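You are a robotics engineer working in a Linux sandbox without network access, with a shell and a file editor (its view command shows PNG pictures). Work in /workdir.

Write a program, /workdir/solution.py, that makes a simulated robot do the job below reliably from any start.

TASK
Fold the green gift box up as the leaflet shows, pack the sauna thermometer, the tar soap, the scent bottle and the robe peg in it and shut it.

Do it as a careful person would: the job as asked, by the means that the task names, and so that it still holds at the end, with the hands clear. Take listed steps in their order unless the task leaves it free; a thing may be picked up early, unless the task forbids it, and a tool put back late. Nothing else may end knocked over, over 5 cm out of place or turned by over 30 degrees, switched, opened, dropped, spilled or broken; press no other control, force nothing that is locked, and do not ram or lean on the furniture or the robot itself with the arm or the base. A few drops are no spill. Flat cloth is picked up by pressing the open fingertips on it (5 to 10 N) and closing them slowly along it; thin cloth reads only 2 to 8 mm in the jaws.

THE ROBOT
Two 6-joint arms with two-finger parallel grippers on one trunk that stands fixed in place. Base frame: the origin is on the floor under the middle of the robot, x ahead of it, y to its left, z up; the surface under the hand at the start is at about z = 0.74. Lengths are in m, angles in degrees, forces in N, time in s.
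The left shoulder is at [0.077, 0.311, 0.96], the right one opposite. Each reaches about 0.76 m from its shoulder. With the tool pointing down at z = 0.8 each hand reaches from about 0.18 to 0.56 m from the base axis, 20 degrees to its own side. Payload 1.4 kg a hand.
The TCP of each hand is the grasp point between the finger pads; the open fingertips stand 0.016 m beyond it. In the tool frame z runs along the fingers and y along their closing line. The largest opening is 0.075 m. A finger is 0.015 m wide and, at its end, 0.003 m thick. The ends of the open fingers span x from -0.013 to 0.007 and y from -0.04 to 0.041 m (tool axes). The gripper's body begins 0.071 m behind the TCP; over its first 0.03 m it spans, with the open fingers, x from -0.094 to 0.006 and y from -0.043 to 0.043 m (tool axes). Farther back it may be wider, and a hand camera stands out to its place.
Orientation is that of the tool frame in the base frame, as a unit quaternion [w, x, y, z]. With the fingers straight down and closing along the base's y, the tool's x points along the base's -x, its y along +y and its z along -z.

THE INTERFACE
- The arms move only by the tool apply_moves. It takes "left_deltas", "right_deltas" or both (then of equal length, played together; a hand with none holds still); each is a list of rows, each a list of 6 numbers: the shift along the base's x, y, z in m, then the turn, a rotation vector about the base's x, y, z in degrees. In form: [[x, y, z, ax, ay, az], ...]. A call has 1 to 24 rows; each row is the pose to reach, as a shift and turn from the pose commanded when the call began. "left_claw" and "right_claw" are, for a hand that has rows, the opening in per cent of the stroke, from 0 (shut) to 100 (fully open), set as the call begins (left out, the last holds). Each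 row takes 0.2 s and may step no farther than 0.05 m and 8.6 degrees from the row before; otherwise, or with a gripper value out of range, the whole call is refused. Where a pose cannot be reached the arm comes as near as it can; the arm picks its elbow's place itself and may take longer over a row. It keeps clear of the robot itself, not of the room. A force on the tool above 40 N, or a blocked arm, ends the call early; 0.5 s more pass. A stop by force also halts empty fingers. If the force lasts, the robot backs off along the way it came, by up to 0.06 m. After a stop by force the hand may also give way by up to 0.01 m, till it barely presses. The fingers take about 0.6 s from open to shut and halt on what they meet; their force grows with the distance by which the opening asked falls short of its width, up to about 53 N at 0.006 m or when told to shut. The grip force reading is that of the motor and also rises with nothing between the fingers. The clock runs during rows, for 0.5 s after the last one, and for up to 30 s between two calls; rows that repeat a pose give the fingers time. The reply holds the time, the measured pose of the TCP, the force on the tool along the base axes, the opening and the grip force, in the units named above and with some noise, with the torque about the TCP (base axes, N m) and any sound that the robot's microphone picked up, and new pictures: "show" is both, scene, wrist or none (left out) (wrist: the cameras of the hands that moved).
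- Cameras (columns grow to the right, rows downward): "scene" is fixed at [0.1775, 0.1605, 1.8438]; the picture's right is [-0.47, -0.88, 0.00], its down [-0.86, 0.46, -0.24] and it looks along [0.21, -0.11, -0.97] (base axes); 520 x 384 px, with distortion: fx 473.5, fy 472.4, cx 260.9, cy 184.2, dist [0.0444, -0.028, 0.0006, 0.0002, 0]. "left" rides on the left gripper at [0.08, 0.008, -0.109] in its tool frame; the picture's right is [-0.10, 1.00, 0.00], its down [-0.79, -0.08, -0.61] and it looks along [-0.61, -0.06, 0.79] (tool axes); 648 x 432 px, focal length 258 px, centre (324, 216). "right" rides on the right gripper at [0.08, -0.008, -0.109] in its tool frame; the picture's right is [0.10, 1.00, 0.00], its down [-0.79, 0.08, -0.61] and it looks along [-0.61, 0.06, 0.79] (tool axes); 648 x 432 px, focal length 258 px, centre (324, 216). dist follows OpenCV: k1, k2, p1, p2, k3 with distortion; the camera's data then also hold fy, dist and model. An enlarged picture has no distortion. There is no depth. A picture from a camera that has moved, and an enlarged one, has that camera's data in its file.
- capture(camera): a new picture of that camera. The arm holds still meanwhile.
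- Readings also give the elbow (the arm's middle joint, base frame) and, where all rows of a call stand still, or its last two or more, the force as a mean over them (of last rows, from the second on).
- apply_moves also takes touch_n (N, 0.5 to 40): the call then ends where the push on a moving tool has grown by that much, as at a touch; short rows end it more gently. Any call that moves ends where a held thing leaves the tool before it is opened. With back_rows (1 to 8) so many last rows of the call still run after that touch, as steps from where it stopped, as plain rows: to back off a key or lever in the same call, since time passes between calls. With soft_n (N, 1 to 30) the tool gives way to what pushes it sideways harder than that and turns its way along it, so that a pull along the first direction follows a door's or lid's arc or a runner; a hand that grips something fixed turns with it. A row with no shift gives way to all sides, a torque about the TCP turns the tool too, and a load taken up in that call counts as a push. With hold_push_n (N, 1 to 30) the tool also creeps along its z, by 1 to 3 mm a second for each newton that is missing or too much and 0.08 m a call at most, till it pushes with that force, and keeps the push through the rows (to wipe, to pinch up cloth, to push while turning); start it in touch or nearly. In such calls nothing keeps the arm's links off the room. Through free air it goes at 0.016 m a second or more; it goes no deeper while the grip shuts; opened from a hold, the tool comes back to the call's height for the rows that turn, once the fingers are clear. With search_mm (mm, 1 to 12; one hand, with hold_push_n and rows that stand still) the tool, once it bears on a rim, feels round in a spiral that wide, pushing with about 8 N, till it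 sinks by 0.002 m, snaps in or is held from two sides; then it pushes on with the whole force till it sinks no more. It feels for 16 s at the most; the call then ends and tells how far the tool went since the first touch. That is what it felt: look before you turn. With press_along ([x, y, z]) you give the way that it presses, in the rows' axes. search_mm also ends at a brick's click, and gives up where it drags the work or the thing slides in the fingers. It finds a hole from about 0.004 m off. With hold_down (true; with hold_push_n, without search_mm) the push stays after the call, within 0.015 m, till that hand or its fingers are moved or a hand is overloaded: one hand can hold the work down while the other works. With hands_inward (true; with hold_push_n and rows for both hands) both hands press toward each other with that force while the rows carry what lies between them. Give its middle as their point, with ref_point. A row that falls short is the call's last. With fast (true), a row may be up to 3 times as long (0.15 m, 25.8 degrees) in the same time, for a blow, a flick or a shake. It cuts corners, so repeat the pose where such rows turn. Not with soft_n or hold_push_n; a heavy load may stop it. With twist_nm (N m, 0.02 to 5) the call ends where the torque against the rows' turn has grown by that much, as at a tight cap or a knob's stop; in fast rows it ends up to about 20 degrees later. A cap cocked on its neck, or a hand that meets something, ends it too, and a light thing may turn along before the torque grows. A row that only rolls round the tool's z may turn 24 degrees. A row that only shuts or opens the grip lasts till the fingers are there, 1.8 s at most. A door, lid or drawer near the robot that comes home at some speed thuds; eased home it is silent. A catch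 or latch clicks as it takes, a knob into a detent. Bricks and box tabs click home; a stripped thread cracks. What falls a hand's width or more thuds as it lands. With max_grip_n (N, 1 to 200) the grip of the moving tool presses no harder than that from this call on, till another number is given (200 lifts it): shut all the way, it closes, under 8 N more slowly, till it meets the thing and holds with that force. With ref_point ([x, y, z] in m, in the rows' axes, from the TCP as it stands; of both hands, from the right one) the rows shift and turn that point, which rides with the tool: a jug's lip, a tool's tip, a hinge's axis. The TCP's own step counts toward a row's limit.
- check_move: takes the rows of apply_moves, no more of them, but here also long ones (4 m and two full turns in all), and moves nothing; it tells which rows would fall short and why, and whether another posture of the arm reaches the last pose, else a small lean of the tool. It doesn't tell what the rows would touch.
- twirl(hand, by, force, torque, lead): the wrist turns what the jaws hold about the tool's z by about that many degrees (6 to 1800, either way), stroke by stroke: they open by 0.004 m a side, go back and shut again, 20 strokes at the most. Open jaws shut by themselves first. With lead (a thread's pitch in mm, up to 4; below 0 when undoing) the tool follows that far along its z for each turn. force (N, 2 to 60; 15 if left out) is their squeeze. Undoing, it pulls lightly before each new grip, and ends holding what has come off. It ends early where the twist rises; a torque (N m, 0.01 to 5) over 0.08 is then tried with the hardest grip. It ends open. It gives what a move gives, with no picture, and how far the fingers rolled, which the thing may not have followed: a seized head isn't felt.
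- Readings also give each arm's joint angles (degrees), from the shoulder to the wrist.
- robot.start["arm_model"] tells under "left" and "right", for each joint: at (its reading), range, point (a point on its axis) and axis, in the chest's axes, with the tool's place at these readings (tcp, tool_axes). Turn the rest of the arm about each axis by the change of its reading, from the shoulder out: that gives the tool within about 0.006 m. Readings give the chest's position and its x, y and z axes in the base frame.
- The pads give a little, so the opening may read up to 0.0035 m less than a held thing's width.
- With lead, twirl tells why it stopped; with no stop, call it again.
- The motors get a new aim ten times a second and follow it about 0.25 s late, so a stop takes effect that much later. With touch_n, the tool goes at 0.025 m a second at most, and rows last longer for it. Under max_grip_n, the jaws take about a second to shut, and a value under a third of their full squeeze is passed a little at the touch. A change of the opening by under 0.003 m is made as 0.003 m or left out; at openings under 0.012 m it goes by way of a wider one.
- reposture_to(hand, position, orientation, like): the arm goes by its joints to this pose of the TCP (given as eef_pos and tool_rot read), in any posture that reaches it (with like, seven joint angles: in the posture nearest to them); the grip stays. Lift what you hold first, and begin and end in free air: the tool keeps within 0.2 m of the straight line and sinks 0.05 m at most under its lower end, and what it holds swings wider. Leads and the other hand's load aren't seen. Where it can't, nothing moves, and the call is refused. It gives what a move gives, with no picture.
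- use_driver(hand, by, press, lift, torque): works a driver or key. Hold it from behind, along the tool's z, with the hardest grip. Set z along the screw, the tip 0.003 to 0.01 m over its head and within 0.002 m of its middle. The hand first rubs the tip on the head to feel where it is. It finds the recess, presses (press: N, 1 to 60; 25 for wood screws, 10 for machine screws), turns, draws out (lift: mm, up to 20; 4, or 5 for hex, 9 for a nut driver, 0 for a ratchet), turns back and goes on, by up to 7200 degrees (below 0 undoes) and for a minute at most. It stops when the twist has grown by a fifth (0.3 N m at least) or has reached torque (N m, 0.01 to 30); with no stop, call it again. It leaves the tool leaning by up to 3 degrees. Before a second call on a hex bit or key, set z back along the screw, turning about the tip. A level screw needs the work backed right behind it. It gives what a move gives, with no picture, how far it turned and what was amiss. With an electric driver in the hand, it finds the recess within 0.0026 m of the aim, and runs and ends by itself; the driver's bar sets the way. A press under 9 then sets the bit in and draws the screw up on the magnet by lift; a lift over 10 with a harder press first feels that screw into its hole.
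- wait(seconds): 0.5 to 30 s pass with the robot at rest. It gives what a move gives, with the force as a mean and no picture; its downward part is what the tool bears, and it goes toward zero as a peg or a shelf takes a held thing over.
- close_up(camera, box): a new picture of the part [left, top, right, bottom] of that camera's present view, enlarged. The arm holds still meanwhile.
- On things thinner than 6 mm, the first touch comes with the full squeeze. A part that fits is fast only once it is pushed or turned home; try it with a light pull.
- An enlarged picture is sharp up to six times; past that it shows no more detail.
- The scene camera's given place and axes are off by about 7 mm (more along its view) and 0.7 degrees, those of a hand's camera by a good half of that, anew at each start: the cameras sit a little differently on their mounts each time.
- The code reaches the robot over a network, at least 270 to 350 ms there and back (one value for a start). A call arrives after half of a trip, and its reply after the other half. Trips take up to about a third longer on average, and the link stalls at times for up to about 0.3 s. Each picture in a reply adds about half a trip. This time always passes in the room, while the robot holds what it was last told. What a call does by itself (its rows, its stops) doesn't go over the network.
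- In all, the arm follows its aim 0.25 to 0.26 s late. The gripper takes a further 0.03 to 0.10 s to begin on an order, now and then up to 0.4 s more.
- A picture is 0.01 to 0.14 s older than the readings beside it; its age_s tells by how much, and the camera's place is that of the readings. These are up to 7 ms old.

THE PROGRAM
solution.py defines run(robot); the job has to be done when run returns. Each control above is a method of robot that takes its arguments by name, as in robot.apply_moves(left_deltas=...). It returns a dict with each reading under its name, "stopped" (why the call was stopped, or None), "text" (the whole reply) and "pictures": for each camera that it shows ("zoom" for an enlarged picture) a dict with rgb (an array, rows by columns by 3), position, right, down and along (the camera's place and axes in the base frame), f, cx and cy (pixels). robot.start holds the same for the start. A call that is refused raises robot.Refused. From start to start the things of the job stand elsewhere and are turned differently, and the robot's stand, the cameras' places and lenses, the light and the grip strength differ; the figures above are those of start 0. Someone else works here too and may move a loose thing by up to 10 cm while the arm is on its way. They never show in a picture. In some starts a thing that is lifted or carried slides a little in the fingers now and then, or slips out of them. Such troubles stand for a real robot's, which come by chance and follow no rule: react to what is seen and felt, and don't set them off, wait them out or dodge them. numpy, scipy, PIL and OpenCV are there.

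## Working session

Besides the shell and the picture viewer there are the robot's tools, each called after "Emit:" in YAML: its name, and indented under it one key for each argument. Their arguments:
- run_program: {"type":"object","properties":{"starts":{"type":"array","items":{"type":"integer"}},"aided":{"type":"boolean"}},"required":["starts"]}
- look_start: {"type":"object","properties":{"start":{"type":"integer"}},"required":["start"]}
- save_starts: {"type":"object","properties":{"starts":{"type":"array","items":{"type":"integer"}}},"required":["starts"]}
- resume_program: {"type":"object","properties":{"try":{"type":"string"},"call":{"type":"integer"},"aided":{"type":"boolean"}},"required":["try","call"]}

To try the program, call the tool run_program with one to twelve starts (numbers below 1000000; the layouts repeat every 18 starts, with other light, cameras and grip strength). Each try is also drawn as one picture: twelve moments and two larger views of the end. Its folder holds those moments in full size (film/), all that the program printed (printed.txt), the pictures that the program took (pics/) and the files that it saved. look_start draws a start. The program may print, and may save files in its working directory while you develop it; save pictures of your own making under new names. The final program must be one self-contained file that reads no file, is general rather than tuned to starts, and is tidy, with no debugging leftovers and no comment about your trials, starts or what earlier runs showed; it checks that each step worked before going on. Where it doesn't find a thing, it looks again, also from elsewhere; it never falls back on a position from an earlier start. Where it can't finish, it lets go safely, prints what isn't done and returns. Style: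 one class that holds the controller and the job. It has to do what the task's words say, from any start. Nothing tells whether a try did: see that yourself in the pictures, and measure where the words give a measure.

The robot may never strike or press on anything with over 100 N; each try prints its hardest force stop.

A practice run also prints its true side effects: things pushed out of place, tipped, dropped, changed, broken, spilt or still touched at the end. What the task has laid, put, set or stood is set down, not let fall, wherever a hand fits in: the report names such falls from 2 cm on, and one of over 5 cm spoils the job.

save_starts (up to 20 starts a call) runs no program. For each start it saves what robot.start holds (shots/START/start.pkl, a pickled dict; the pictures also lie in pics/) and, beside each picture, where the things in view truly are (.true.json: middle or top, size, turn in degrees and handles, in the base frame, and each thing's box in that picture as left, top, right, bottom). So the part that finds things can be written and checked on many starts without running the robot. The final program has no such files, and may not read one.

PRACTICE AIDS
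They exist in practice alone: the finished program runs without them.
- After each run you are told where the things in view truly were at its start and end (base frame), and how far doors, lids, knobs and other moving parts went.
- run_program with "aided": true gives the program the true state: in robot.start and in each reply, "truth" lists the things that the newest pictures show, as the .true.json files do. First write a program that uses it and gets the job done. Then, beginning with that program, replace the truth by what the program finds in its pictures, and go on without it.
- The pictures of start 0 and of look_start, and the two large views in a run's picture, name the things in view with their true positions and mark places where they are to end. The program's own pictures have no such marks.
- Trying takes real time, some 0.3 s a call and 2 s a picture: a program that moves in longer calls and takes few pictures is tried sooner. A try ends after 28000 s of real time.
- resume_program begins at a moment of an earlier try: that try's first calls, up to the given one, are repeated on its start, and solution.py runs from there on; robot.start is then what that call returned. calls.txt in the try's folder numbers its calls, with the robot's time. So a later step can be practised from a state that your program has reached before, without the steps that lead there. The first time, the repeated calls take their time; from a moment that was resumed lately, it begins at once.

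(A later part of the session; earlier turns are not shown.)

```bash
cd /workdir; cat dev/core.py dev/boxmodel.py
```

```text
import numpy as np, cv2
from scipy.spatial.transform import Rotation as Rot

def rot(axis, deg):
    axis=np.asarray(axis,float)
    return Rot.from_rotvec(axis/np.linalg.norm(axis)*np.radians(deg)).as_matrix()
def pose(R=np.eye(3), p=(0,0,0)):
    T=np.eye(4); T[:3,:3]=R; T[:3,3]=p; return T
def about(point, axis, deg):
    R=rot(axis,deg); point=np.asarray(point,float); return pose(R, point-R@point)
def inv(T):
    return pose(T[:3,:3].T, -T[:3,:3].T@T[:3,3])
def apply(T,P):
    return np.asarray(P,float)@T[:3,:3].T+T[:3,3]
def rotvec(R): return Rot.from_matrix(R).as_rotvec()
def expm(w): return Rot.from_rotvec(w).as_matrix()
def quat(q): return Rot.from_quat([q[1],q[2],q[3],q[0]]).as_matrix()
def unit(v):
    v=np.asarray(v,float); return v/np.linalg.norm(v)
X,Y,Z=np.eye(3)
DOWN=np.diag([-1.,1,-1])

class Kin:
    def __init__(s, model, chest):
        idx=[0,1,3,4,5,6]
        s.at=np.array(model['at'])[idx]; s.rng=np.array(model['range'])[idx]
        s.pt=apply(chest,np.array(model['point'])[idx]); s.ax=np.array(model['axis'])[idx]@chest[:3,:3].T
        s.ax/=np.linalg.norm(s.ax,axis=1)[:,None]
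        U,_,V=np.linalg.svd(np.array(model['tool_axes']).T)
        s.T0=chest@pose(U@V,model['tcp'])
    def fk(s,q,full=False):
        M=np.eye(4); pts=[];axs=[]
        Rs=Rot.from_rotvec(s.ax*np.radians(q-s.at)[:,None]).as_matrix()
        for i in range(6):
            pts.append(M[:3,:3]@s.pt[i]+M[:3,3]); axs.append(M[:3,:3]@s.ax[i])
            M=M@pose(Rs[i],s.pt[i]-Rs[i]@s.pt[i])
        T=M@s.T0
        return (T,np.array(pts),np.array(axs)) if full else T
    def jac(s,q):
        T,p,a=s.fk(q,True)
        return T,np.vstack([np.cross(a,T[:3,3]-p).T,a.T])
    def ik(s,G,q=None,n=60):
        q=(s.at if q is None else q).copy()
        W=np.array([1,1,1,.2,.2,.2])
        for _ in range(n):
            T,J=s.jac(q)
            e=np.r_[G[:3,3]-T[:3,3],rotvec(G[:3,:3]@T[:3,:3].T)]
            if np.abs(e*W).max()<2e-5: break
            Jw=J*W[:,None]
            d=np.degrees(np.linalg.solve(Jw.T@Jw+1e-4*np.eye(6),Jw.T@(e*W)))
            d*=min(1,20/np.abs(d).max())
            q=np.clip(q+d,s.rng[:,0],s.rng[:,1])
        return q,np.linalg.norm(e[:3]),np.degrees(np.linalg.norm(e[3:]))

def cam_pose(p):
    R=np.stack([p['right'],p['down'],p['along']],1); U,_,V=np.linalg.svd(R)
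    return pose(U@V,p['position'])
def pixels(p,Pc):
    z=np.maximum(Pc[...,2],1e-3); x=Pc[...,0]/z; y=Pc[...,1]/z
    if 'dist' in p:
        k1,k2,p1,p2,k3=p['dist'];r=np.minimum(x*x+y*y,1.5);g=1+k1*r+k2*r*r+k3*r**3
        x,y=x*g+2*p1*x*y+p2*(r+2*x*x),y*g+p1*(r+2*y*y)+2*p2*x*y
    return np.stack([p['cx']+p['f']*x,p['cy']+p.get('fy',p['f'])*y],-1)

class Arms:
    """Absolute-pose front end."""
    def __init__(s, robot):
        s.robot=robot; st=robot.start; s.r=dict(st)
        chest=pose(np.array(st['chest axes']).T,st['chest position'])
        s.kin={h:Kin(st['arm_model'][h],chest) for h in ('left','right')} if 'arm_model' in st else None
        s.cmd={h:s.read(h) for h in ('left','right')}
        s.truth={}; s.note(st); s.log=[]
    def note(s,r):
        for t in r.get('truth',[]) or []:
            s.truth[t['name'].replace('green gift box ','')]=t
    def read(s,h): return pose(quat(s.r[h+'_tool_rot']),s.r[h+'_eef_pos'])
    def q(s,h): return np.array(s.r[h+'_joint angles'])[[0,1,3,4,5,6]]
    def force(s,h): return np.array(s.r[h+'_contact_force'])
    def split(s,A,B,step,turn):
        w=rotvec(B[:3,:3]@A[:3,:3].T); d=B[:3,3]-A[:3,3]
        return max(1,int(np.ceil(max(np.linalg.norm(d)/step,np.degrees(np.linalg.norm(w))/turn)-1e-6)))
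    def go(s,left=None,right=None,step=0.03,turn=7,hold=0,**kw):
        ways={h:(w if isinstance(w,list) else [w]) for h,w in (('left',left),('right',right)) if w is not None}
        n=max(len(w) for w in ways.values())
        rows={h:[] for h in ways}; cur={h:s.cmd[h] for h in ways}
        for i in range(n):
            nxt={h:w[min(i,len(w)-1)] for h,w in ways.items()}
            m=max(s.split(cur[h],nxt[h],step,turn) for h in ways)
            for h in ways:
                A,B=cur[h],nxt[h]; w=rotvec(B[:3,:3]@A[:3,:3].T)
                rows[h]+=[pose(expm(w*k/m)@A[:3,:3],A[:3,3]+(B[:3,3]-A[:3,3])*k/m) for k in range(1,m+1)]
            cur=nxt
        for h in ways: rows[h]+=[rows[h][-1]]*hold
        N=len(rows[h])
        for i in range(0,N,24):
            a=dict(kw)
            if i+24<N: a.pop('show',None)
            for h in ways:
                A=s.cmd[h]
                a[h+'_deltas']=[np.r_[T[:3,3]-A[:3,3],np.degrees(rotvec(T[:3,:3]@A[:3,:3].T))].tolist() for T in rows[h][i:i+24]]
            r=s.robot.apply_moves(**a); s.r.update(r); s.note(r)
            for h in ways: s.cmd[h]=rows[h][min(i+24,N)-1]
            if r['stopped']:
                print('STOPPED',r['stopped'])
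                for h in ways: s.cmd[h]=s.read(h)
                break
        return r
    def snap(s,cam):
        r=s.robot.capture(camera=cam); s.note(r); return r['pictures'][cam]
    def box(s):
        b=s.truth['green gift box']
        return pose(rot(Z,b['yaw']),[b['centre'][0],b['centre'][1],0.74])
    def angles(s):
        return {k:t['now'] for k,t in s.truth.items() if 'now' in t}
def tool(p,yaw=0,tilt=0,toward=0):
    """fingers down, turned by yaw; then leaned by tilt so that they point toward the heading 'toward'."""
    d=rot(Z,toward)@X
    return pose(rot(np.cross(d,Z),tilt)@rot(Z,yaw)@DOWN,p)
np.set_printoptions(precision=4,suppress=True,linewidth=200)
from core import *
from scipy import ndimage
TH=0.003
def mirror(P): return [(-x,y) for x,y in P][::-1]
def sym(P): return P+mirror(P)
def _panels():
    # name: parent, pivot (x, y), axis, outline in mm in the flat blank (counter-clockwise)
    P={'base':(None,None,None,sym([(101.5,-81.5),(101.5,81.5)])),
       'front':('base',(0,-81.5),-X,sym([(103.6,-129.6),(103.6,-86),(101.5,-81.5)])),
       'top':('front',(0,-129.6),-X,sym([(99.3,-136.3),(99.7,-129.6)])),
       'inner':('top',(0,-136.3),-X,sym([(39,-183),(41,-186),(72,-186),(74,-183),(96.5,-183),(99.3,-136.3)])),
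       'back':('base',(0,81.5),X,sym([(101.5,81.5),(101.5,129.7)])),
       'lid':('back',(0,129.7),X,sym([(97.7,129.7),(97.7,282.7)])),
       'flap':('lid',(0,282.7),X,sym([(92,282.7),(80.5,322.4)]))}
    for s,n in ((1,'R'),(-1,'L')):
        f=(lambda Q:Q) if s>0 else mirror
        P['side'+n]=('base',(101.5*s,0),-Y*s,f([(101.5,-79),(150,-79),(150,79),(101.5,79)]))
        P['fear'+n]=('side'+n,(0,-78.2),-X,f([(105.2,-138.6),(138.4,-138.6),(148.2,-119.5),(148.2,-79),(105.2,-79)]))
        P['bear'+n]=('side'+n,(0,78.2),X,f([(105,79),(148.2,79),(148.2,114.5),(138,133.7),(105,133.7)]))
        P['wing'+n]=('lid',(97.2*s,0),-Y*s,f([(97.7,136.3),(105,137.5),(113,142.5),(121,151),(129,163.5),(137.2,179.5),(137.2,261),(97.7,276)]))
    return {k:(a,None if b is None else np.array([b[0],b[1],TH*500])/1000,c,np.array(d)/1000) for k,(a,b,c,d) in P.items()}
PANELS=_panels()
NAMES={'front wall':'front','wall top':'top','inner wall':'inner','back wall':'back','lid':'lid','lid flap':'flap','right side':'sideR','left side':'sideL','right front ear':'fearR','left front ear':'fearL','right back ear':'bearR','left back ear':'bearL','right lid wing':'wingR','left lid wing':'wingL'}
def frames(ang):
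    F={}
    for k,(par,pv,ax,_) in PANELS.items():
        F[k]=np.eye(4) if par is None else F[par]@about(pv,ax,ang.get(k,0.))
    return F
def greenness(rgb):
    f=rgb.astype(np.float32)
    return (f[...,1]-f[...,0])/(f[...,1]+f[...,0]+12)
def flat_outline(gap=0.003):
    """points and outward normals on the blank's free edge"""
    polys=[(p[3]*1000).astype(np.float32) for p in PANELS.values()]
    pts=[];nrm=[]
    for *_,O in PANELS.values():
        for a,b in zip(O,np.roll(O,-1,0)):
            L=np.linalg.norm(b-a); n=np.array([b[1]-a[1],a[0]-b[0]])/L; m=max(1,int(L/gap))
            for t in (np.arange(m)+.5)/m:
                p=a+(b-a)*t
                if all(cv2.pointPolygonTest(Q,tuple(map(float,(p+n*d)*1000)),False)<0 for Q in polys for d in (.001,.004,.007)):
                    pts.append(p);nrm.append(n)
    return np.array(pts),np.array(nrm)
OUT,OUTN=flat_outline()
def sample(img,uv):
    return ndimage.map_coordinates(img,[uv[...,1]-.5,uv[...,0]-.5],order=1,mode='nearest')
def balanced(pic):
    im=pic['rgb'].astype(np.float32)
    g=pic.get('white')
    if g is None: g=im[350:420,240:400].reshape(-1,3).mean(0)
    return im*(g[1]/g)
def fit_flat(pic,T,prior=(0.02,0.1),draw=None,th=TH):
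    """T: box frame in the camera frame, refined."""
    rgb=balanced(pic); H,W=rgb.shape[:2]
    G=cv2.GaussianBlur(greenness(rgb),(0,0),.7); V=rgb.mean(2); D=cv2.GaussianBlur(rgb[...,0]-rgb[...,1],(0,0),.6)
    T0=T.copy()
    for reach in (30,20,12,8,5,4,3,3):
        P=np.c_[OUT,np.full(len(OUT),th)]; N=np.c_[OUTN,np.zeros(len(OUT))]
        eye=inv(T)[:3,3]
        P[((eye-P)*N).sum(1)>0,2]=0
        Pc=apply(T,P); uv=pixels(pic,Pc)
        t=pixels(pic,apply(T,P+np.cross(Z,N)*.001))-uv; n=np.c_[t[:,1],-t[:,0]]/np.linalg.norm(t,axis=1)[:,None]
        n*=np.sign(((pixels(pic,apply(T,P+N*.001))-uv)*n).sum(1))[:,None]
        ok=(Pc[:,2]>.03)&(uv>3).all(1)&(uv<[W-3,H-3]).all(1)
        s=np.arange(-reach-3,reach+3.01,.5)
        L=uv[:,None]+n[:,None]*s[None,:,None]
        g=sample(G,L); d=sample(D,L)
        score=(d[:,8:-4]-d[:,4:-8])*((g[:,:-12]>.06)&(g[:,12:]<-.02))
        score=score*((L[:,12:]>1).all(2)&(L[:,12:]<[W-1,H-1]).all(2))
        k=np.clip(score.argmax(1),1,score.shape[1]-2); i=np.arange(len(k))
        a,b,c=score[i,k-1],score[i,k],score[i,k+1]
        off=s[6:-6][k]+.25*np.clip((a-c)/np.minimum(a-2*b+c,-1e-6),-1,1)
        ok&=b>8
        if ok.sum()<20: return T,0,9,None
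        P,n,tgt=P[ok],n[ok],(uv+n*off[:,None])[ok]
        for it in range(5):
            Pc=apply(T,P); uv=pixels(pic,Pc); r=((tgt-uv)*n).sum(1)
            J=np.stack([((pixels(pic,Pc+1e-5*e)-uv)*n).sum(1)/1e-5 for e in np.eye(3)],1)
            J=np.c_[J,np.cross(Pc,J)]
            w=1/(1+(r/max(.6,reach/5))**2)
            E=T@inv(T0); e0=np.r_[E[:3,3],rotvec(E[:3,:3])]
            Lp=np.diag([1/prior[0]**2]*3+[1/prior[1]**2]*3)
            Hs=J.T@(J*w[:,None])+Lp
            dx=np.linalg.solve(Hs,J.T@(w*r)-Lp@e0)
            T=pose(expm(dx[3:]),dx[:3])@T
    if draw is not None:
        for u in pixels(pic,apply(T,np.c_[OUT,np.full(len(OUT),th)])): 
            if 0<u[0]<W and 0<u[1]<H: draw[int(u[1]),int(u[0])]=(255,255,0)
        for u in tgt: 
            if 0<u[0]<W and 0<u[1]<H: draw[int(u[1]),int(u[0])]=(255,0,0)
    return T,(np.abs(r)<1).sum(),np.sqrt((w*r*r).sum()/w.sum()),np.linalg.inv(Hs)
def finger_tips(pic,white,guess):
    """apex pixel of each finger near the guessed pixels"""
    im=pic['rgb'].astype(np.float32)*(white[1]/white); k=pic['f']/257.6
    up=int(max(1,round(4/k)))
    im=cv2.resize(im,None,fx=up,fy=up,interpolation=cv2.INTER_CUBIC); k*=up
    im=cv2.GaussianBlur(im,(0,0),k*.25)
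    g=im[...,1]; out=[]
    for u in guess*up:
        x0,y0=int(max(0,u[0]-24*k)),int(max(0,u[1]-24*k))
        w=im[y0:int(u[1]+34*k),x0:int(u[0]+24*k)]
        dark=(np.abs(greenness(w))<.09)&(w[...,1]<1.45*white[1]+12)
        dark=cv2.morphologyEx(dark.astype(np.uint8),cv2.MORPH_OPEN,np.ones((int(1.3*k),)*2,np.uint8))
        n,lab=cv2.connectedComponents(dark)
        ids=np.bincount(lab[-1],minlength=n); ids[0]=0
        ys,xs=np.nonzero(lab==ids.argmax())
        top=ys<ys.min()+2.5*k
        out.append([(x0+xs[top].mean()+.5)/up,(y0+ys.min())/up])
    return np.array(out)
```

```bash
cd /workdir; cat dev/ctl.py dev/fold1.py dev/ex.py solution.py dev/x_cal.py; cat tools/last.sh tools/montage.py
```

```text
from boxmodel import *
from scipy.optimize import least_squares
import pickle, os
TIP=pose(p=[0,0,.016])
MOUNT={'left':pose(expm(np.radians([-28.4346,-31.37,91.7433])),[.08,.008,-.1092]),'right':pose(expm(np.radians([-30.5651,-27.7386,81.0926])),[.08,-.008,-.1092])}
BAND=np.array([.25,.85,.45,.42,.45,.42]); BIAS=np.array([0,.15,0,0,0,0])
KP=np.array([80,80,80,10,10,10.])
APEX=np.array([.0063,.0018,.0152]); PLAY=np.array([.15,.06,.04,.04,.07,.05])
class Hand:
    def __init__(s,name,model,chest):
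        s.name=name; s.kin=Kin(model,chest); s.off=np.zeros(6); s.mount=MOUNT[name].copy(); s.lean=np.zeros(6)
        s.views=[]; s.tips=[]; s.shift=np.zeros(3); s.F=np.zeros(6)
    def update(s,r):
        n=s.name
        s.read=pose(quat(r[n+'_tool_rot']),r[n+'_eef_pos']); s.qr=np.array(r[n+'_joint angles'])[[0,1,3,4,5,6]]
        s.force=np.array(r[n+'_contact_force']); s.width=r[n+'_grip_width']
    def sag(s,q):
        T,p,a=s.kin.fk(q,True); d=np.zeros(6)
        d[3]=.7*a[3]@np.cross(p[4]+apply(T,[-.044,0,-.1])-2*p[3],[0,0,-9.81*.7])
        return d
    def state(s):
        return s.qr+s.sag(s.qr)-PLAY*s.lean, inv(s.kin.fk(s.qr))@s.read
    def true(s):
        q,D=s.state()
        return pose(p=s.shift)@s.kin.fk(q+s.off)@D
    @property
    def tip(s): return s.true()@TIP
    def resync(s):
        s.cmd=s.read.copy(); s.F=np.zeros(6); s.lean[:]=0; s.q=s.state()[0]+s.off
    def give(s,q,F):
        T,p,a=s.kin.fk(q,True)
        return np.degrees((np.cross(a,(T@TIP)[:3,3]-p)@F[:3]+a@F[3:])/KP)
    def fk(s,q): return pose(p=s.shift)@s.kin.fk(q)@TIP
    @property
    def goal(s): return s.fk(s.q)
    def solve(s,T,q=None):
        q,e,er=s.kin.ik(pose(p=-s.shift)@T@inv(TIP),s.q if q is None else q)
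        ok=e<.001 and er<.3 and ((q-s.off>s.kin.rng[:,0]+2)&(q-s.off<s.kin.rng[:,1]-2)).all()
        return q,ok
class Ctl:
    def __init__(s,robot,key=None):
        s.robot=robot; st=robot.start; s.truth={}; s.r=st
        if 'arm_model' not in st or key:
            st0=pickle.load(open(f'/workdir/shots/{key}/start.pkl','rb'))
        else: st0=st
        chest=pose(p=[0,0,.96])
        s.hands={h:Hand(h,st0['arm_model'][h],chest) for h in ('left','right')}
        s.L,s.R=s.hands['left'],s.hands['right']
        for h in s.hands.values():
            h.update(st); h.white=st0['pictures'][h.name]['rgb'][350:420,240:400].reshape(-1,3).mean(0)
        s.B=None; s.boxprior=np.array([.2,.2,.2])
        if key is not None and os.path.exists(f'/workdir/dev/cal_{key}.pkl'):
            c=pickle.load(open(f'/workdir/dev/cal_{key}.pkl','rb')); s.B=c['B']
            for h in s.hands.values(): h.off,h.mount,h.shift=c[h.name]
        for h in s.hands.values(): h.resync()
        s.note(st)
    def note(s,r):
        for t in r.get('truth',[]) or []:
            s.truth[t['name'].replace('green gift box ','')]=t
    def box(s):
        b=s.truth['green gift box']
        return pose(rot(Z,b['yaw']),[b['centre'][0],b['centre'][1],0.74])
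    def state(s):
        b=s.truth['green gift box']
        return f"box {b['centre']} {b['yaw']} tilt {b['tilt']} "+' '.join(f"{v}={s.truth[k]['now']:.0f}" for k,v in NAMES.items() if k in s.truth and abs(s.truth[k]['now'])>.5)
    def send(s,Q,ff=1,**kw):
        """Q: hand -> rows of true joint angles"""
        rows={h:[] for h in Q}; last={h:h.cmd for h in Q}
        for items in zip(*Q.values()):
            nxt={}
            for h,(q,F) in zip(Q,items):
                h.lean=np.clip(h.lean+(q-h.q)/.25,-1,1); h.q=q; h.F=F
                nxt[h]=h.kin.fk(q-h.off-h.sag(q)+ff*(BAND+PLAY)*h.lean-BIAS+h.give(q,F))
            W={h:rotvec(nxt[h][:3,:3]@last[h][:3,:3].T) for h in Q}
            m=int(max(max(np.linalg.norm(nxt[h][:3,3]-last[h][:3,3])/.048,np.degrees(np.linalg.norm(W[h]))/8.3) for h in Q))+1
            for h in Q: rows[h]+=[pose(expm(W[h]*k/m)@last[h][:3,:3],last[h][:3,3]+(nxt[h][:3,3]-last[h][:3,3])*k/m) for k in range(1,m+1)]
            last=nxt
        N=len(rows[h]); m=int(np.ceil(N/np.ceil(N/24)))
        for i in range(0,N,m):
            a=dict(kw)
            if i+m<N: a.pop('show',None)
            for h in Q:
                a[h.name+'_deltas']=[np.r_[T[:3,3]-h.cmd[:3,3],np.degrees(rotvec(T[:3,:3]@h.cmd[:3,:3].T))].tolist() for T in rows[h][i:i+m]]
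                h.cmd=rows[h][i:i+m][-1]
            r=s.robot.apply_moves(**a); s.r=r; s.note(r)
            for h in s.hands.values(): h.update(r)
            extra=[l for l in r['text'].split('\n') if not l.startswith(('t:','left_','right_','chest','left joints','right joints','stops so far'))]
            if extra: print('   TEXT',extra)
            if r['stopped']:
                print('   STOPPED',r['stopped'])
                for h in Q: h.resync()
                break
            for h in Q:
                if h.name+' hand out of reach' in r['text']: h.resync()
        return r
    def go(s,left=None,right=None,step=0.03,turn=6,hold=0,joint=False,dF=3,**kw):
        ways={s.hands[h]:(w if isinstance(w,list) else [w]) for h,w in (('left',left),('right',right)) if w is not None}
        ways={h:[(x[0],np.r_[x[1],np.cross(x[2]-x[0][:3,3],x[1])+(x[3] if len(x)>3 else 0) if len(x)>2 else np.zeros(3)]) if isinstance(x,tuple) else (x,np.zeros(6)) for x in w] for h,w in ways.items()}
        Q={h:[] for h in ways}; q={h:h.q for h in ways}; F={h:h.F for h in ways}
        for i in range(max(len(w) for w in ways.values())):
            A={h:h.fk(q[h]) for h in ways}; B={h:w[min(i,len(w)-1)][0] for h,w in ways.items()}; G={h:w[min(i,len(w)-1)][1] for h,w in ways.items()}
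            W={h:rotvec(B[h][:3,:3]@A[h][:3,:3].T) for h in ways}
            m=max(1,*[int(np.ceil(max(np.linalg.norm(B[h][:3,3]-A[h][:3,3])/step,np.degrees(np.linalg.norm(W[h]))/turn,np.linalg.norm(G[h]-F[h])/dF)-1e-2)) for h in ways])
            if joint:
                q1={h:h.solve(B[h],h.kin.at if joint=='home' else q[h]) for h in ways}
                for h in ways:
                    if not q1[h][1]: raise RuntimeError(f'unreachable {h.name} {q1[h][0]}')
                while True:
                    P={h:[q[h]+(q1[h][0]-q[h])*k/m for k in range(m+1)] for h in ways}
                    Ts=[[h.kin.fk(x) for x in P[h]] for h in ways]
                    if all(np.linalg.norm(a[:3,3]-b[:3,3])<step*1.05 and np.degrees(np.linalg.norm(rotvec(a[:3,:3].T@b[:3,:3])))<turn*1.05 for T in Ts for a,b in zip(T,T[1:])): break
                    m+=1
                for h in ways: Q[h]+=[(P[h][k],F[h]+(G[h]-F[h])*k/m) for k in range(1,m+1)]; q[h]=P[h][-1]
            else:
              for h in ways:
                for k in range(1,m+1):
                    T=pose(expm(W[h]*k/m)@A[h][:3,:3],A[h][:3,3]+(B[h][:3,3]-A[h][:3,3])*k/m)
                    q[h],ok=h.solve(T,q[h])
                    if not ok: raise RuntimeError(f'unreachable {h.name} {q[h]} {T[:3,3]}')
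                    Q[h].append((q[h],F[h]+(G[h]-F[h])*k/m))
            F=G
        for h in ways: Q[h]+=[Q[h][-1]]*hold
        return s.send(Q,**kw)
    def move(s,h,way,claw=None,**kw):
        if claw is not None: kw[h.name+'_claw']=claw
        return s.go(**{h.name:way},**kw)
    def snap(s,cam):
        r=s.robot.capture(camera=cam); s.note(r); p=r['pictures'][cam]
        if cam in s.hands: p['white']=s.hands[cam].white
        return p
    def zoom(s,P,half=45,cam='scene'):
        p=s.robot.start['pictures']['scene'] if not hasattr(s,'scene') else s.scene
        u=pixels(p,apply(inv(cam_pose(p)),P))
        u=np.clip(u,[half,half*.74],[520-half,384-half*.74])
        r=s.robot.close_up(camera=cam,box=[float(u[0]-half),float(u[1]-half*.738),float(u[0]+half),float(u[1]+half*.738)]); s.note(r)
        return r['pictures']['zoom']
    def measure_tips(s,h):
        r=s.robot.close_up(camera=h.name,box=[216,130,432,274]); p=r['pictures']['zoom']
        E=inv(h.read)@cam_pose(p); sub=inv(MOUNT[h.name])@E; sub[:3,3]=0
        Rz=MOUNT[h.name][:3,:3].T@E[:3,:3]
        P=np.array([APEX*[1,-1,1]-[0,h.width/2,0],APEX+[0,h.width/2,0]])
        t=finger_tips(p,h.white,pixels(p,apply(inv(E),P)))
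        d=np.c_[(t-[p['cx'],p['cy']])/p['f'],[1,1]]
        h.tips.append((h.width,d,Rz))
    def view(s,h):
        p=s.snap(h.name); C=h.true()@h.mount
        T,n,rms,cov=fit_flat(p,inv(C)@s.B)
        if n>60: h.views.append((*h.state(),T,cov))
        return n,rms
    def calibrate(s):
        H=list(s.hands.values()); B0=s.B
        def res(x,raw=False):
            Bw=about(B0[:3,3],Z,x[30])@pose(p=[x[31]/1000,x[32]/1000,0])@B0; r=[]
            for i,h in enumerate(H):
                y=x[15*i:15*i+15]; M=MOUNT[h.name]@pose(expm(np.radians(y[9:12])),y[6:9]/1000); A=inv(Bw)@pose(p=y[12:]/1000)
                for q,D,T,cov in h.views:
                    E=T@A@h.kin.fk(q+y[:6])@D@M; e=np.r_[E[:3,3],rotvec(E[:3,:3])]
                    r.append(np.r_[(apply(E,[0,0,.15])-[0,0,.15])*1000,np.degrees(e[3:])] if raw else np.linalg.solve(np.linalg.cholesky(cov*.3+np.diag([.0005**2]*3+[.0015**2]*3)),e))
                if raw: continue
                for w,d,Rz in h.tips[:1]:
                    P=apply(inv(M),[APEX*[1,-1,1]-[0,w/2,0],APEX+[0,w/2,0]])
                    r.append((P[:,:2]/P[:,2:]-d[:,:2]).ravel()/.001)
                r+=[y[:6]/2.5,y[6:9]/4.5,y[9:12]/.45,y[12:]/5]
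            return np.array(r) if raw else np.concatenate(r+[x[30:]/s.boxprior])
        o=least_squares(res,np.zeros(33),loss='soft_l1'); x=o.x
        for i,h in enumerate(H):
            y=x[15*i:15*i+15]; h.q=h.q+y[:6]-h.off; h.off=y[:6]; h.shift=y[12:]/1000; h.mount=MOUNT[h.name]@pose(expm(np.radians(y[9:12])),y[6:9]/1000)
            print(h.name,y.round(2))
        s.B=about(B0[:3,3],Z,x[30])@pose(p=[x[31]/1000,x[32]/1000,0])@B0
        print('box shift',x[30:].round(2),'cost',round(o.cost,1),'mean res',np.abs(res(x,True)).mean(0).round(2))
    def tbox(s):
        """box pose from the truth: least squares over the pivots seen lately"""
        b=s.truth['green gift box']; B=s.box()
        T=s.r.get('truth') or []
        fresh={t['name'].replace('green gift box ',''):t for t in T}
        ang={v:s.truth[k]['now'] for k,v in NAMES.items() if k in s.truth}; F=frames(ang)
        P=[[0,0]];Q=[b['centre'][:2]]
        for k,v in NAMES.items():
            if k in fresh and v in ('front','back','sideL','sideR','lid','flap','top','inner'):
                P.append(apply(F[v],PANELS[v][1])[:2]); Q.append(fresh[k]['pivot'][:2])
        P=np.array(P);Q=np.array(Q)
        if len(P)<3: return B
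        p=P-P.mean(0);q=Q-Q.mean(0); a=np.degrees(np.arctan2((p[:,0]*q[:,1]-p[:,1]*q[:,0]).sum(),(p*q).sum()))
        R=rot(Z,a); t=Q.mean(0)-R[:2,:2]@P.mean(0)
        return pose(R,[t[0],t[1],.74])
from ctl import *
INV={v:k for k,v in NAMES.items()}
LEN={'sideL':.0485,'sideR':.0485,'flap':.0397,'wingL':.04,'wingR':.04,'inner':.0467,'top':.0534,'fearL':.0604,'fearR':.0604,'bearL':.0555,'bearR':.0555}
class Crease:
    def __init__(s,C,h,key,at,sg):
        """at: coordinate along the hinge (box x or y); sg: +1 if the tool's +y finger is the outer one"""
        s.C,s.h,s.key,s.at,s.sg=C,h,key,at,sg; s.L=LEN[key]; s.refresh()
    def refresh(s):
        C=s.C; C.B=C.tbox(); par,pv,ax,_=PANELS[s.key]
        u=np.cross(Z,ax); p=pv*[1,1,0]+np.abs(ax)*s.at
        s.K=C.B@pose(np.stack([u,np.cross(Z,u),Z],1),p)
    def ang(s): return s.C.truth[INV[s.key]]['now']
    def P(s,x,z=.003): return apply(s.K,[x,0,z])
    def V(s,x,z): return s.K[:3,:3]@[x,0,z]
    def T(s,a,w,t,z=.003):
        """inner pad tip at -a; t>0: outer finger is lower"""
        R=s.K[:3,:3]@rot(Y,t)@np.stack([Y*s.sg,X*s.sg,-Z],1)
        return pose(R,s.P(-a,z))@pose(p=[0,s.sg*w/2,0])
    def rep(s,tag):
        h=s.h; T=inv(s.K)@h.tip; w=h.width; i=apply(T,[0,-s.sg*w/2,0])*1000; o=apply(T,[0,s.sg*w/2,0])*1000
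        f=h.force@s.K[:3,:3]; tq=np.array(s.C.r[h.name+'_ft_torque'])@s.K[:3,1]
        b=(apply(inv(s.K),s.C.box()[:3,3])-apply(inv(s.K),s.C.B[:3,3]))[0]*1000
        print(f"{tag:8s} th {s.ang():5.1f} w {w*1000:.1f} g {s.C.r[h.name+'_finger_force']:.0f} in {i[0]:.1f},{i[2]:.1f} out {o[0]:.1f},{o[2]:.1f} t {np.degrees(np.arctan2(i[2]-o[2],o[0]-i[0])):.1f} F {f[0]:.0f},{f[2]:.0f} M {tq:.2f} box {b:.0f}")
    def W(s,a,n,S=0,M=0):
        """wrench: n on the inner tip, S inward, M folding torque"""
        return (s.V(-S,-n),s.P(-a),-s.K[:3,1]*M)
    def go(s,a,w,t,n,S=0,M=0,z=.003,**kw):
        return s.C.move(s.h,(s.T(a,w,t,z),*s.W(a,n,S,M)),**kw)
    def land(s,a,n):
        s.refresh(); w=a+s.L*np.cos(np.radians(s.ang()))+.002; wo=min(.075,w+.008)
        s.C.move(s.h,[s.T(a,wo,3,.008),s.T(a,wo,3),(s.T(a,wo,3),*s.W(a,n))],step=.012,dF=6,claw=wo/.00075,max_grip_n=200)
        s.go(a,w,3,n,claw=0,max_grip_n=7,hold=2); s.rep('grip')
    def release(s,a,t):
        s.C.move(s.h,[(s.T(a,.07,t*.7),*s.W(a,10)),(s.T(a,.075,0),*s.W(a,3)),s.T(a,.075,0,.007)],max_grip_n=200,claw=100,dF=6,step=.012); s.rep('open')
from fold1 import *
class Count:
    def __init__(s,robot,n=0): s._r=robot; s.n=n; s.start=robot.start; s.Refused=robot.Refused
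    def __getattr__(s,k):
        f=getattr(s._r,k)
        def g(**a): s.n+=1; return f(**a)
        return g
def begin(robot,src=None):
    C=Ctl(Count(robot),'0'); C.scene=pickle.load(open('/workdir/shots/0/start.pkl','rb'))['pictures']['scene']
    if src:
        d=pickle.load(open(f'/workdir/runs/{src}.pkl','rb')); C.robot.n=d['n']; C.truth=d['truth']; C.B=d['B']; C.note(robot.start)
        for h in C.hands.values(): h.cmd,h.q,h.F,h.lean=d[h.name]
    return C
def mark(C,tag):
    pickle.dump({'n':C.robot.n,'truth':C.truth,'B':C.B,**{h.name:(h.cmd,h.q,h.F,h.lean) for h in C.hands.values()}},open(f'{tag}.pkl','wb'))
    print('MARK',tag,C.robot.n,C.state())
def up(T,z): return pose(p=[0,0,z])@T
def park(C,*hs):
    C.go(**{h.name:up(h.goal,max(0,.88-h.goal[2,3])) for h in hs})
    C.go(**{h.name:tool([.3,.42 if h is C.L else -.42,.93]) for h in hs},joint='home')
def look(C,P=None,half=110):
    C.zoom(apply(C.B,[0,0,0] if P is None else P),half); C.B=C.tbox()
def drag(C,x,y,yaw,pl=(0,-.10),pr=(0,.2),n=4):
    B0=C.tbox(); y0=np.degrees(np.arctan2(B0[1,0],B0[0,0])); dy=(yaw-y0+180)%360-180
    def at(k,h):
        B=pose(rot(Z,y0+dy*k),B0[:3,3]*(1-k)+k*np.array([x,y,.74]))
        return tool(apply(B,[*(pl if h is C.L else pr),.003]),(-35 if h is C.L else 35)+dy*(k-.5))
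    C.go(left=up(at(0,C.L),.05),right=up(at(0,C.R),.05),left_claw=0,right_claw=0,joint='home')
    C.go(**{h.name:[at(0,h),(at(0,h),[0,0,-n])] for h in (C.L,C.R)},step=.015)
    def F(h): d=at(1,h)[:3,3]-at(0,h)[:3,3]; return unit(d)*n*.35+[0,0,-n]
    C.go(**{h.name:[(at(k,h),F(h)) for k in (.5,1)]+[(at(1,h),[0,0,-n])] for h in (C.L,C.R)},step=.01)
    print('drag err',[(h.tip[:3,3]-at(1,h)[:3,3]).round(4) for h in (C.L,C.R)])
    C.go(**{h.name:[at(1,h),up(at(1,h),.05)] for h in (C.L,C.R)},step=.015); look(C); print(C.state())
def fold(C,h,key,at,sg,G=17,n=27,final=.025):
    K=Crease(C,h,key,at,sg); a=.018
    C.move(h,K.T(a,.07,3,.07),claw=93,joint='home'); look(C,apply(inv(C.B),K.P(0)),70)
    for i in range(9):
        th=K.ang()
        if th>56: break
        a=min(.035,.066-K.L*np.cos(np.radians(th))) if th>5 else .018
        K.land(a,n)
        if th<5:
            K.go(a,h.width,1,n,1,.2,max_grip_n=G)
            t=-30; K.go(a,h.width-.002,t,n,0,.4,turn=4); K.rep('tilt')
        else:
            for t in (-14,-28,-42):
                K.go(a,h.width-.003,t,n,0,.3,turn=4,max_grip_n=10); K.rep('tilt')
                if h.width<.026: break
        K.release(a,t)
    a=K.L+.004; K.refresh()
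    C.move(h,[K.T(a,.075,3,.008),(K.T(a,.075,-5),*K.W(a,22)),(K.T(a,.075,-22),*K.W(a,22))],step=.012,dF=6); K.rep('lean')
    for w in (.05,.035,final):
        K.go(a,w,-30,22,0,.2,claw=w/.00075,max_grip_n=16,hold=2); K.rep(f'w {w}')
    K.release(a,-30)
    C.move(h,K.T(a,.075,0,.07))
import sys; sys.path.insert(0,'/workdir/dev')
from ex import *
def run(robot):
    C=begin(robot); L,R=C.L,C.R
    drag(C,.375,.03,180); park(C,R); mark(C,'drag')
    fold(C,L,'sideL',-.03,1); mark(C,'far')
    fold(C,L,'sideR',-.03,-1); park(C,L); look(C); mark(C,'near')
import sys; sys.path.insert(0,'/workdir/dev')
from ctl import *
def calib(C,key):
    C.B=C.box(); c=C.B[:3,3]; rng=np.random.default_rng(1)
    C.go(left=tool([.33,.42,.95]),right=tool([.33,-.42,.95]),joint=True)
    for h,sg in ((C.R,-1),(C.L,1)):
        for w in (100,):
            C.move(h,h.goal,claw=w,hold=3); C.measure_tips(h)
        C.move(h,tool(c+[0,0,.1],-sg*45),claw=0,joint=True)
        for k in range(12):
            while True:
                T=tool(c+[rng.uniform(-.1,.14),rng.uniform(-.12,.12),rng.uniform(.04,.12)],yaw=-sg*45+rng.uniform(-90,90),tilt=rng.uniform(0,35),toward=-sg*60+rng.uniform(-180,180))
                q,ok=h.solve(T,h.kin.at); E=apply(T,[[-.1,0,-.15],[.1,0,-.12]])
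                if ok and E[:,0].max()<c[0]+.2 and E[:,0].min()>.2 and np.abs(q[5])<105 and q[3]<82: break
            C.move(h,T,joint='home',hold=2)
            C.view(h)
        C.move(h,tool([.33,sg*.42,.95]),joint='home')
    C.calibrate()
    pickle.dump({'B':C.B,'left':(C.L.off,C.L.mount,C.L.shift),'right':(C.R.off,C.R.mount,C.R.shift)},open(f'cal_{key}.pkl','wb'))
    pickle.dump({h.name:(h.views,h.tips) for h in (C.L,C.R)},open('views.pkl','wb'))
def run(robot):
    C=Ctl(robot); calib(C,0)
    for h,sg in ((C.R,-1),(C.L,1)):
      for pb in ([0,0,0],[0,.30,0],[0,.35,0]) if sg<0 else ([0,0,0],[0,-.16,0],[0,-.21,0]):
        p=apply(C.B,pb)
        C.move(h,tool(p+[0,0,.04],-sg*20),joint='home')
        o=[]
        for z in (.006,-.003,-.008,-.02):
            C.move(h,tool(p+[0,0,z],-sg*20),step=.003,hold=2)
            o.append((round((h.tip[2,3]-p[2])*1000,1).item(),h.force[2].item()))
        print(h.name,pb,o)
        C.move(h,tool(p+[0,0,.04],-sg*20))
      C.move(h,tool([.33,sg*.42,.95]),joint='home')
#!/bin/bash
# montage of the last run's pictures: last.sh pattern cols scale
d=$(ls -d /workdir/runs/*/ | tail -1)
python3 /workdir/tools/montage.py /workdir/view/a.png ${2:-3} ${3:-1} $(ls $d/pics/*${1:-zoom}*.png | grep -v 000_ | tail -${4:-12})
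import sys
from PIL import Image, ImageDraw
def montage(files, out, cols=3, scale=1.0, labels=None):
    ims=[Image.open(f).convert('RGB') if isinstance(f,str) else f for f in files]
    ims=[i.resize((int(i.width*scale),int(i.height*scale)),Image.LANCZOS) for i in ims]
    w=max(i.width for i in ims);h=max(i.height for i in ims)
    rows=(len(ims)+cols-1)//cols
    M=Image.new('RGB',(w*cols,h*rows))
    for k,i in enumerate(ims):
        M.paste(i,((k%cols)*w,(k//cols)*h))
        lab = labels[k] if labels else (files[k][-34:] if isinstance(files[k],str) else str(k))
        ImageDraw.Draw(M).text(((k%cols)*w+3,(k//cols)*h+3),lab,fill=(255,0,0))
    M.save(out)
if __name__=='__main__':
    montage(sys.argv[4:],sys.argv[1],int(sys.argv[2]),float(sys.argv[3]))
```

```bash
cd /workdir; ls runs/030_start0 runs/030_start0/film runs/030_start0/pics | head -80; cat runs/030_start0/printed.txt | tail -80
```

```text
runs/030_start0:
calls.txt
drag.pkl
far.pkl
film
film.png
near.pkl
pics
printed.txt
solution.py

runs/030_start0/film:
00_0s.png
01_12s.png
02_22s.png
03_29s.png
04_41s.png
05_54s.png
06_65s.png
07_78s.png
08_90s.png
09_96s.png
10_109s.png
11_120s.png

runs/030_start0/pics:
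000_left.json
000_left.png
000_right.json
000_right.png
000_scene.json
000_scene.png
006_zoom.json
006_zoom.png
012_zoom.json
012_zoom.png
045_zoom.json
045_zoom.png
078_zoom.json
078_zoom.png
drag err [array([-0.0121, -0.0024, -0.    ]), array([ 0.0013,  0.0015, -0.0011])]
box [0.361, 0.024, 0.742] -173.0 tilt 0 
MARK drag 7 box [0.361, 0.024, 0.742] -173.0 tilt 0 
grip     th   0.0 w 66.3 g 8 in -16.6,-1.2 out 49.6,-3.8 t 2.3 F -5,23 M 0.15 box 2
tilt     th  32.2 w 54.6 g 0 in -17.0,-0.4 out 30.6,26.4 t -29.4 F 1,19 M 0.47 box 1
open     th  15.9 w 74.9 g 0 in -16.7,13.3 out 58.2,13.9 t -0.5 F 2,-1 M 0.01 box 1
grip     th  15.9 w 67.9 g 5 in -17.8,-1.1 out 50.1,-3.7 t 2.2 F -4,24 M 0.37 box 2
tilt     th  40.2 w 61.6 g 10 in -20.5,-0.1 out 39.3,14.5 t -13.7 F 1,24 M 0.76 box 2
tilt     th  55.6 w 52.6 g 4 in -19.3,-0.6 out 27.4,23.5 t -27.3 F 2,21 M 0.46 box -1
tilt     th  60.9 w 42.9 g 7 in -12.9,-0.8 out 19.2,27.6 t -41.5 F 6,20 M 0.28 box -5
open     th  28.2 w 74.9 g 0 in -19.3,9.7 out 55.6,10.0 t -0.2 F 0,-2 M -0.00 box -6
grip     th  29.4 w 60.5 g 9 in -18.7,-0.8 out 41.7,-3.5 t 2.5 F 3,24 M 0.70 box 1
tilt     th  56.9 w 53.4 g 7 in -20.3,0.1 out 31.4,13.6 t -14.5 F 1,24 M 0.59 box 1
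tilt     th  83.5 w 42.5 g 0 in -22.0,-0.5 out 15.7,19.2 t -27.6 F 2,22 M 0.34 box 1
tilt     th 134.4 w 7.8 g 6 in -17.7,-0.1 out -11.8,4.9 t -40.3 F 2,17 M -0.23 box 1
open     th  68.0 w 74.9 g 0 in -20.0,14.8 out 54.9,15.3 t -0.4 F -7,1 M -0.04 box 1
lean     th  79.1 w 74.5 g 0 in -54.8,1.6 out 14.7,28.5 t -21.2 F 2,20 M 0.72 box 0
w 0.05   th 114.1 w 49.9 g 0 in -55.0,1.5 out -11.6,26.1 t -29.5 F -1,20 M 0.15 box 0
w 0.035  th 133.6 w 36.7 g 0 in -54.0,1.5 out -22.1,19.7 t -29.9 F 2,18 M 0.08 box 0
w 0.025  th 140.6 w 26.5 g 5 in -48.4,3.0 out -25.7,16.7 t -31.1 F 1,17 M -0.32 box -1
open     th  76.0 w 74.5 g 0 in -51.5,13.6 out 23.0,13.9 t -0.2 F -6,-1 M -0.04 box -1
MARK far 32 box [0.356, 0.02, 0.741] -172.0 tilt 0 sideL=76
   TEXT ["left hand out of reach, approached as far as the arm can: row 8 (row 8: the arm would meet the robot's body; short by 0.006 m and 1.0 degrees)"]
   TEXT ["left hand out of reach, approached as far as the arm can: row 1 (row 1: the arm would meet the robot's body; short by 0.003 m and 1.0 degrees)"]
grip     th   0.0 w 57.7 g 2 in -6.6,3.5 out 51.0,0.7 t 2.7 F 2,5 M 0.18 box 2
   TEXT ['stopped in row 8 (left hand): the force on the tool passed its limit at 40 N (the readings are from after the stop); the commanded pose is now the measured one']
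   STOPPED stopped in row 8 (left hand): the force on the tool passed its limit at 40 N (the readings are from after the stop); the commanded pose is now the measured one
tilt     th  13.4 w 42.9 g 0 in 7.6,8.3 out 42.1,33.7 t -36.3 F 0,1 M -0.06 box 0
open     th  13.3 w 74.9 g 0 in -21.9,6.1 out 53.0,3.7 t 1.9 F -0,1 M -0.08 box -4
grip     th  13.3 w 72.5 g 5 in -13.3,-2.3 out 59.2,-3.8 t 1.3 F 3,31 M 0.72 box 1
tilt     th  32.8 w 60.8 g 11 in -13.7,0.8 out 45.1,15.9 t -14.4 F 2,30 M 1.06 box 1
tilt     th  53.0 w 56.2 g 8 in -15.1,0.6 out 34.0,27.8 t -29.0 F 1,29 M 0.76 box 1
tilt     th  65.5 w 48.0 g 6 in -9.8,-0.4 out 25.1,32.6 t -43.5 F 4,27 M 0.42 box 0
open     th  30.6 w 74.9 g 0 in -21.1,5.5 out 53.7,3.4 t 1.6 F -1,-2 M -0.04 box -6
grip     th  30.6 w 68.6 g 4 in -16.5,-2.3 out 52.0,-3.9 t 1.3 F 2,30 M 0.74 box 0
tilt     th  71.2 w 45.2 g 3 in -17.4,0.8 out 26.4,11.7 t -13.9 F -0,28 M 0.79 box 1
tilt     th 118.4 w 18.3 g 3 in -20.4,0.7 out -4.1,8.9 t -26.7 F 1,28 M 0.25 box 1
open     th  58.7 w 74.9 g 0 in -25.9,3.9 out 49.0,2.2 t 1.3 F -1,0 M -0.04 box -0
lean     th  65.0 w 74.1 g 0 in -47.1,1.3 out 21.5,29.2 t -22.2 F 3,24 M 0.87 box -5
w 0.05   th  95.9 w 55.4 g 0 in -47.2,0.5 out 0.0,29.5 t -31.6 F 1,24 M 0.33 box -5
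w 0.035  th 118.9 w 36.3 g 0 in -46.5,0.3 out -15.5,19.1 t -31.2 F 0,24 M 0.24 box -5
w 0.025  th 136.1 w 27.3 g 4 in -45.5,0.3 out -22.2,14.5 t -31.4 F 0,23 M 0.16 box -5
open     th  69.9 w 74.9 g 0 in -54.3,4.9 out 20.6,3.3 t 1.3 F -1,-0 M -0.07 box -7
MARK near 59 box [0.374, 0.02, 0.741] -175.0 tilt 0 sideR=70 sideL=75
```

View /workdir/start0/pics/000_scene.png

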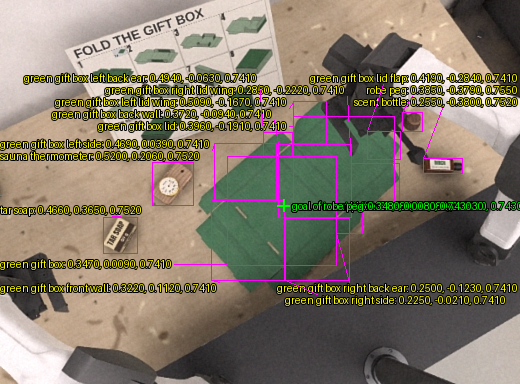

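```bash
cd /workdir; ls view pics | head -60; cat shots/0/pics/000_scene.true.json | head -c 5000
```

```text
pics:

view:
a.png
b.png
{"time_s": 0.0, "things": [{"name": "green gift box", "centre": [0.347, 0.009, 0.741], "size": [0.203, 0.163, 0.003], "yaw": -166.0, "tilt": 0, "foot_top_z": [0.74, 0.743], "box": [227, 156, 336, 265]}, {"name": "sauna thermometer", "centre": [0.52, 0.206, 0.752], "size": [0.098, 0.052, 0.024], "yaw": 115.0, "tilt": 0, "foot_top_z": [0.74, 0.764], "box": [152, 162, 193, 205]}, {"name": "green gift box inside", "top": [0.348, 0.008, 0.743], "size": [0.176, 0.126], "yaw": -166.0}, {"name": "tar soap", "centre": [0.466, 0.365, 0.752], "size": [0.07, 0.045, 0.024], "yaw": -55.0, "tilt": 0, "foot_top_z": [0.74, 0.764], "box": [103, 217, 137, 253]}, {"name": "scent bottle", "centre": [0.255, -0.38, 0.752], "size": [0.087, 0.032, 0.024], "yaw": -120.0, "tilt": 0, "foot_top_z": [0.74, 0.764], "box": [423, 158, 462, 173]}, {"name": "robe peg", "centre": [0.385, -0.379, 0.755], "size": [0.042, 0.042, 0.031], "yaw": 104.0, "tilt": 0, "foot_top_z": [0.74, 0.771], "box": [402, 112, 422, 131]}, {"name": "green gift box lid", "centre": [0.396, -0.191, 0.741], "moves": "turns", "axis": [-0.97, -0.24, 0.0], "pivot": [0.378, -0.117, 0.741], "now": 0.0, "shut_open": [90.0, 0.0], "box": [293, 116, 394, 203]}, {"name": "green gift box right lid wing", "centre": [0.285, -0.222, 0.741], "handles": [[0.274, -0.236, 0.741]], "moves": "turns", "axis": [-0.24, 0.97, 0.0], "pivot": [0.302, -0.214, 0.741], "now": 0.0, "shut_open": [90.0, 0.0], "box": [351, 163, 399, 204]}, {"name": "green gift box back wall", "centre": [0.372, -0.094, 0.741], "moves": "turns", "axis": [-0.97, -0.24, 0.0], "pivot": [0.367, -0.07, 0.741], "now": -0.0, "shut_open": [90.0, 0.0], "box":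 [278, 144, 351, 217]}, {"name": "green gift box right back ear", "centre": [0.25, -0.123, 0.741], "handles": [[0.259, -0.142, 0.741]], "moves": "turns", "axis": [-0.97, -0.24, 0.0], "pivot": [0.243, -0.097, 0.741], "now": 0.0, "shut_open": [90.0, 0.0], "box": [336, 204, 362, 233]}, {"name": "green gift box lid flap", "centre": [0.419, -0.284, 0.741], "handles": [[0.422, -0.296, 0.741]], "moves": "turns", "axis": [-0.97, -0.24, 0.0], "pivot": [0.414, -0.265, 0.741], "now": 0.0, "shut_open": [90.0, 0.0], "box": [367, 131, 400, 159]}, {"name": "green gift box left lid wing", "centre": [0.509, -0.167, 0.741], "handles": [[0.525, -0.174, 0.741]], "moves": "turns", "axis": [0.24, -0.97, 0.0], "pivot": [0.491, -0.168, 0.741], "now": 0.0, "shut_open": [90.0, 0.0], "box": [293, 101, 326, 143]}, {"name": "green gift box left back ear", "centre": [0.494, -0.063, 0.741], "handles": [[0.49, -0.085, 0.741]], "moves": "turns", "axis": [-0.97, -0.24, 0.0], "pivot": [0.488, -0.037, 0.741], "now": 0.0, "shut_open": [90.0, 0.0], "box": [263, 132, 292, 156]}, {"name": "green gift box right side", "centre": [0.225, -0.021, 0.741], "moves": "turns", "axis": [-0.24, 0.97, 0.0], "pivot": [0.249, -0.015, 0.741], "now": 0.0, "shut_open": [90.0, 0.0], "box": [285, 218, 349, 280]}, {"name": "green gift box left side", "centre": [0.469, 0.039, 0.741], "moves": "turns", "axis": [0.24, -0.97, 0.0], "pivot": [0.446, 0.033, 0.741], "now": 0.0, "shut_open": [90.0, 0.0], "box": [214, 143, 276, 199]}, {"name": "green gift box front wall", "centre": [0.322, 0.112, 0.741], "moves": "turns", "axis": [0.97, 0.24, 0.0], "pivot": [0.328, 0.088, 0.741], "now": -0.0, "shut_open": [90.0, 0.0], "box": [211, 200, 284, 280]}]}
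```

View /workdir/runs/030_start0/pics/078_zoom.png

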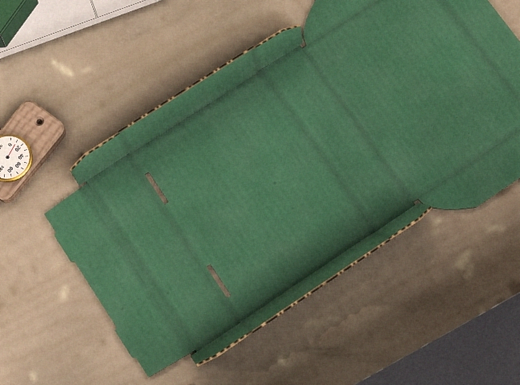

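```bash
cd /workdir; ls runs/002_start0/pics runs/003_start0/pics | head -60; cat runs/030_start0/calls.txt | head -20
```

```text
runs/002_start0/pics:
000_left.json
000_left.png
000_right.json
000_right.png
000_scene.json
000_scene.png
001_zoom.json
001_zoom.png

runs/003_start0/pics:
000_left.json
000_left.png
000_right.json
000_right.png
000_scene.json
000_scene.png
001_zoom.json
001_zoom.png
002_zoom.json
002_zoom.png
003_zoom.json
003_zoom.png
004_zoom.json
004_zoom.png
005_zoom.json
005_zoom.png
006_zoom.json
006_zoom.png
007_zoom.json
007_zoom.png
008_zoom.json
008_zoom.png
1 3.7 s apply_moves
2 5.8 s apply_moves
3 8.0 s apply_moves
4 10.1 s apply_moves
5 10.4 s close_up
6 12.1 s apply_moves
7 14.9 s apply_moves
8 17.2 s apply_moves
9 17.6 s close_up
10 21.0 s apply_moves
11 22.5 s apply_moves
12 24.0 s apply_moves
13 26.6 s apply_moves
14 29.1 s apply_moves
15 31.3 s apply_moves
16 32.8 s apply_moves
17 35.1 s apply_moves
18 36.9 s apply_moves
19 38.5 s apply_moves
20 41.1 s apply_moves
```

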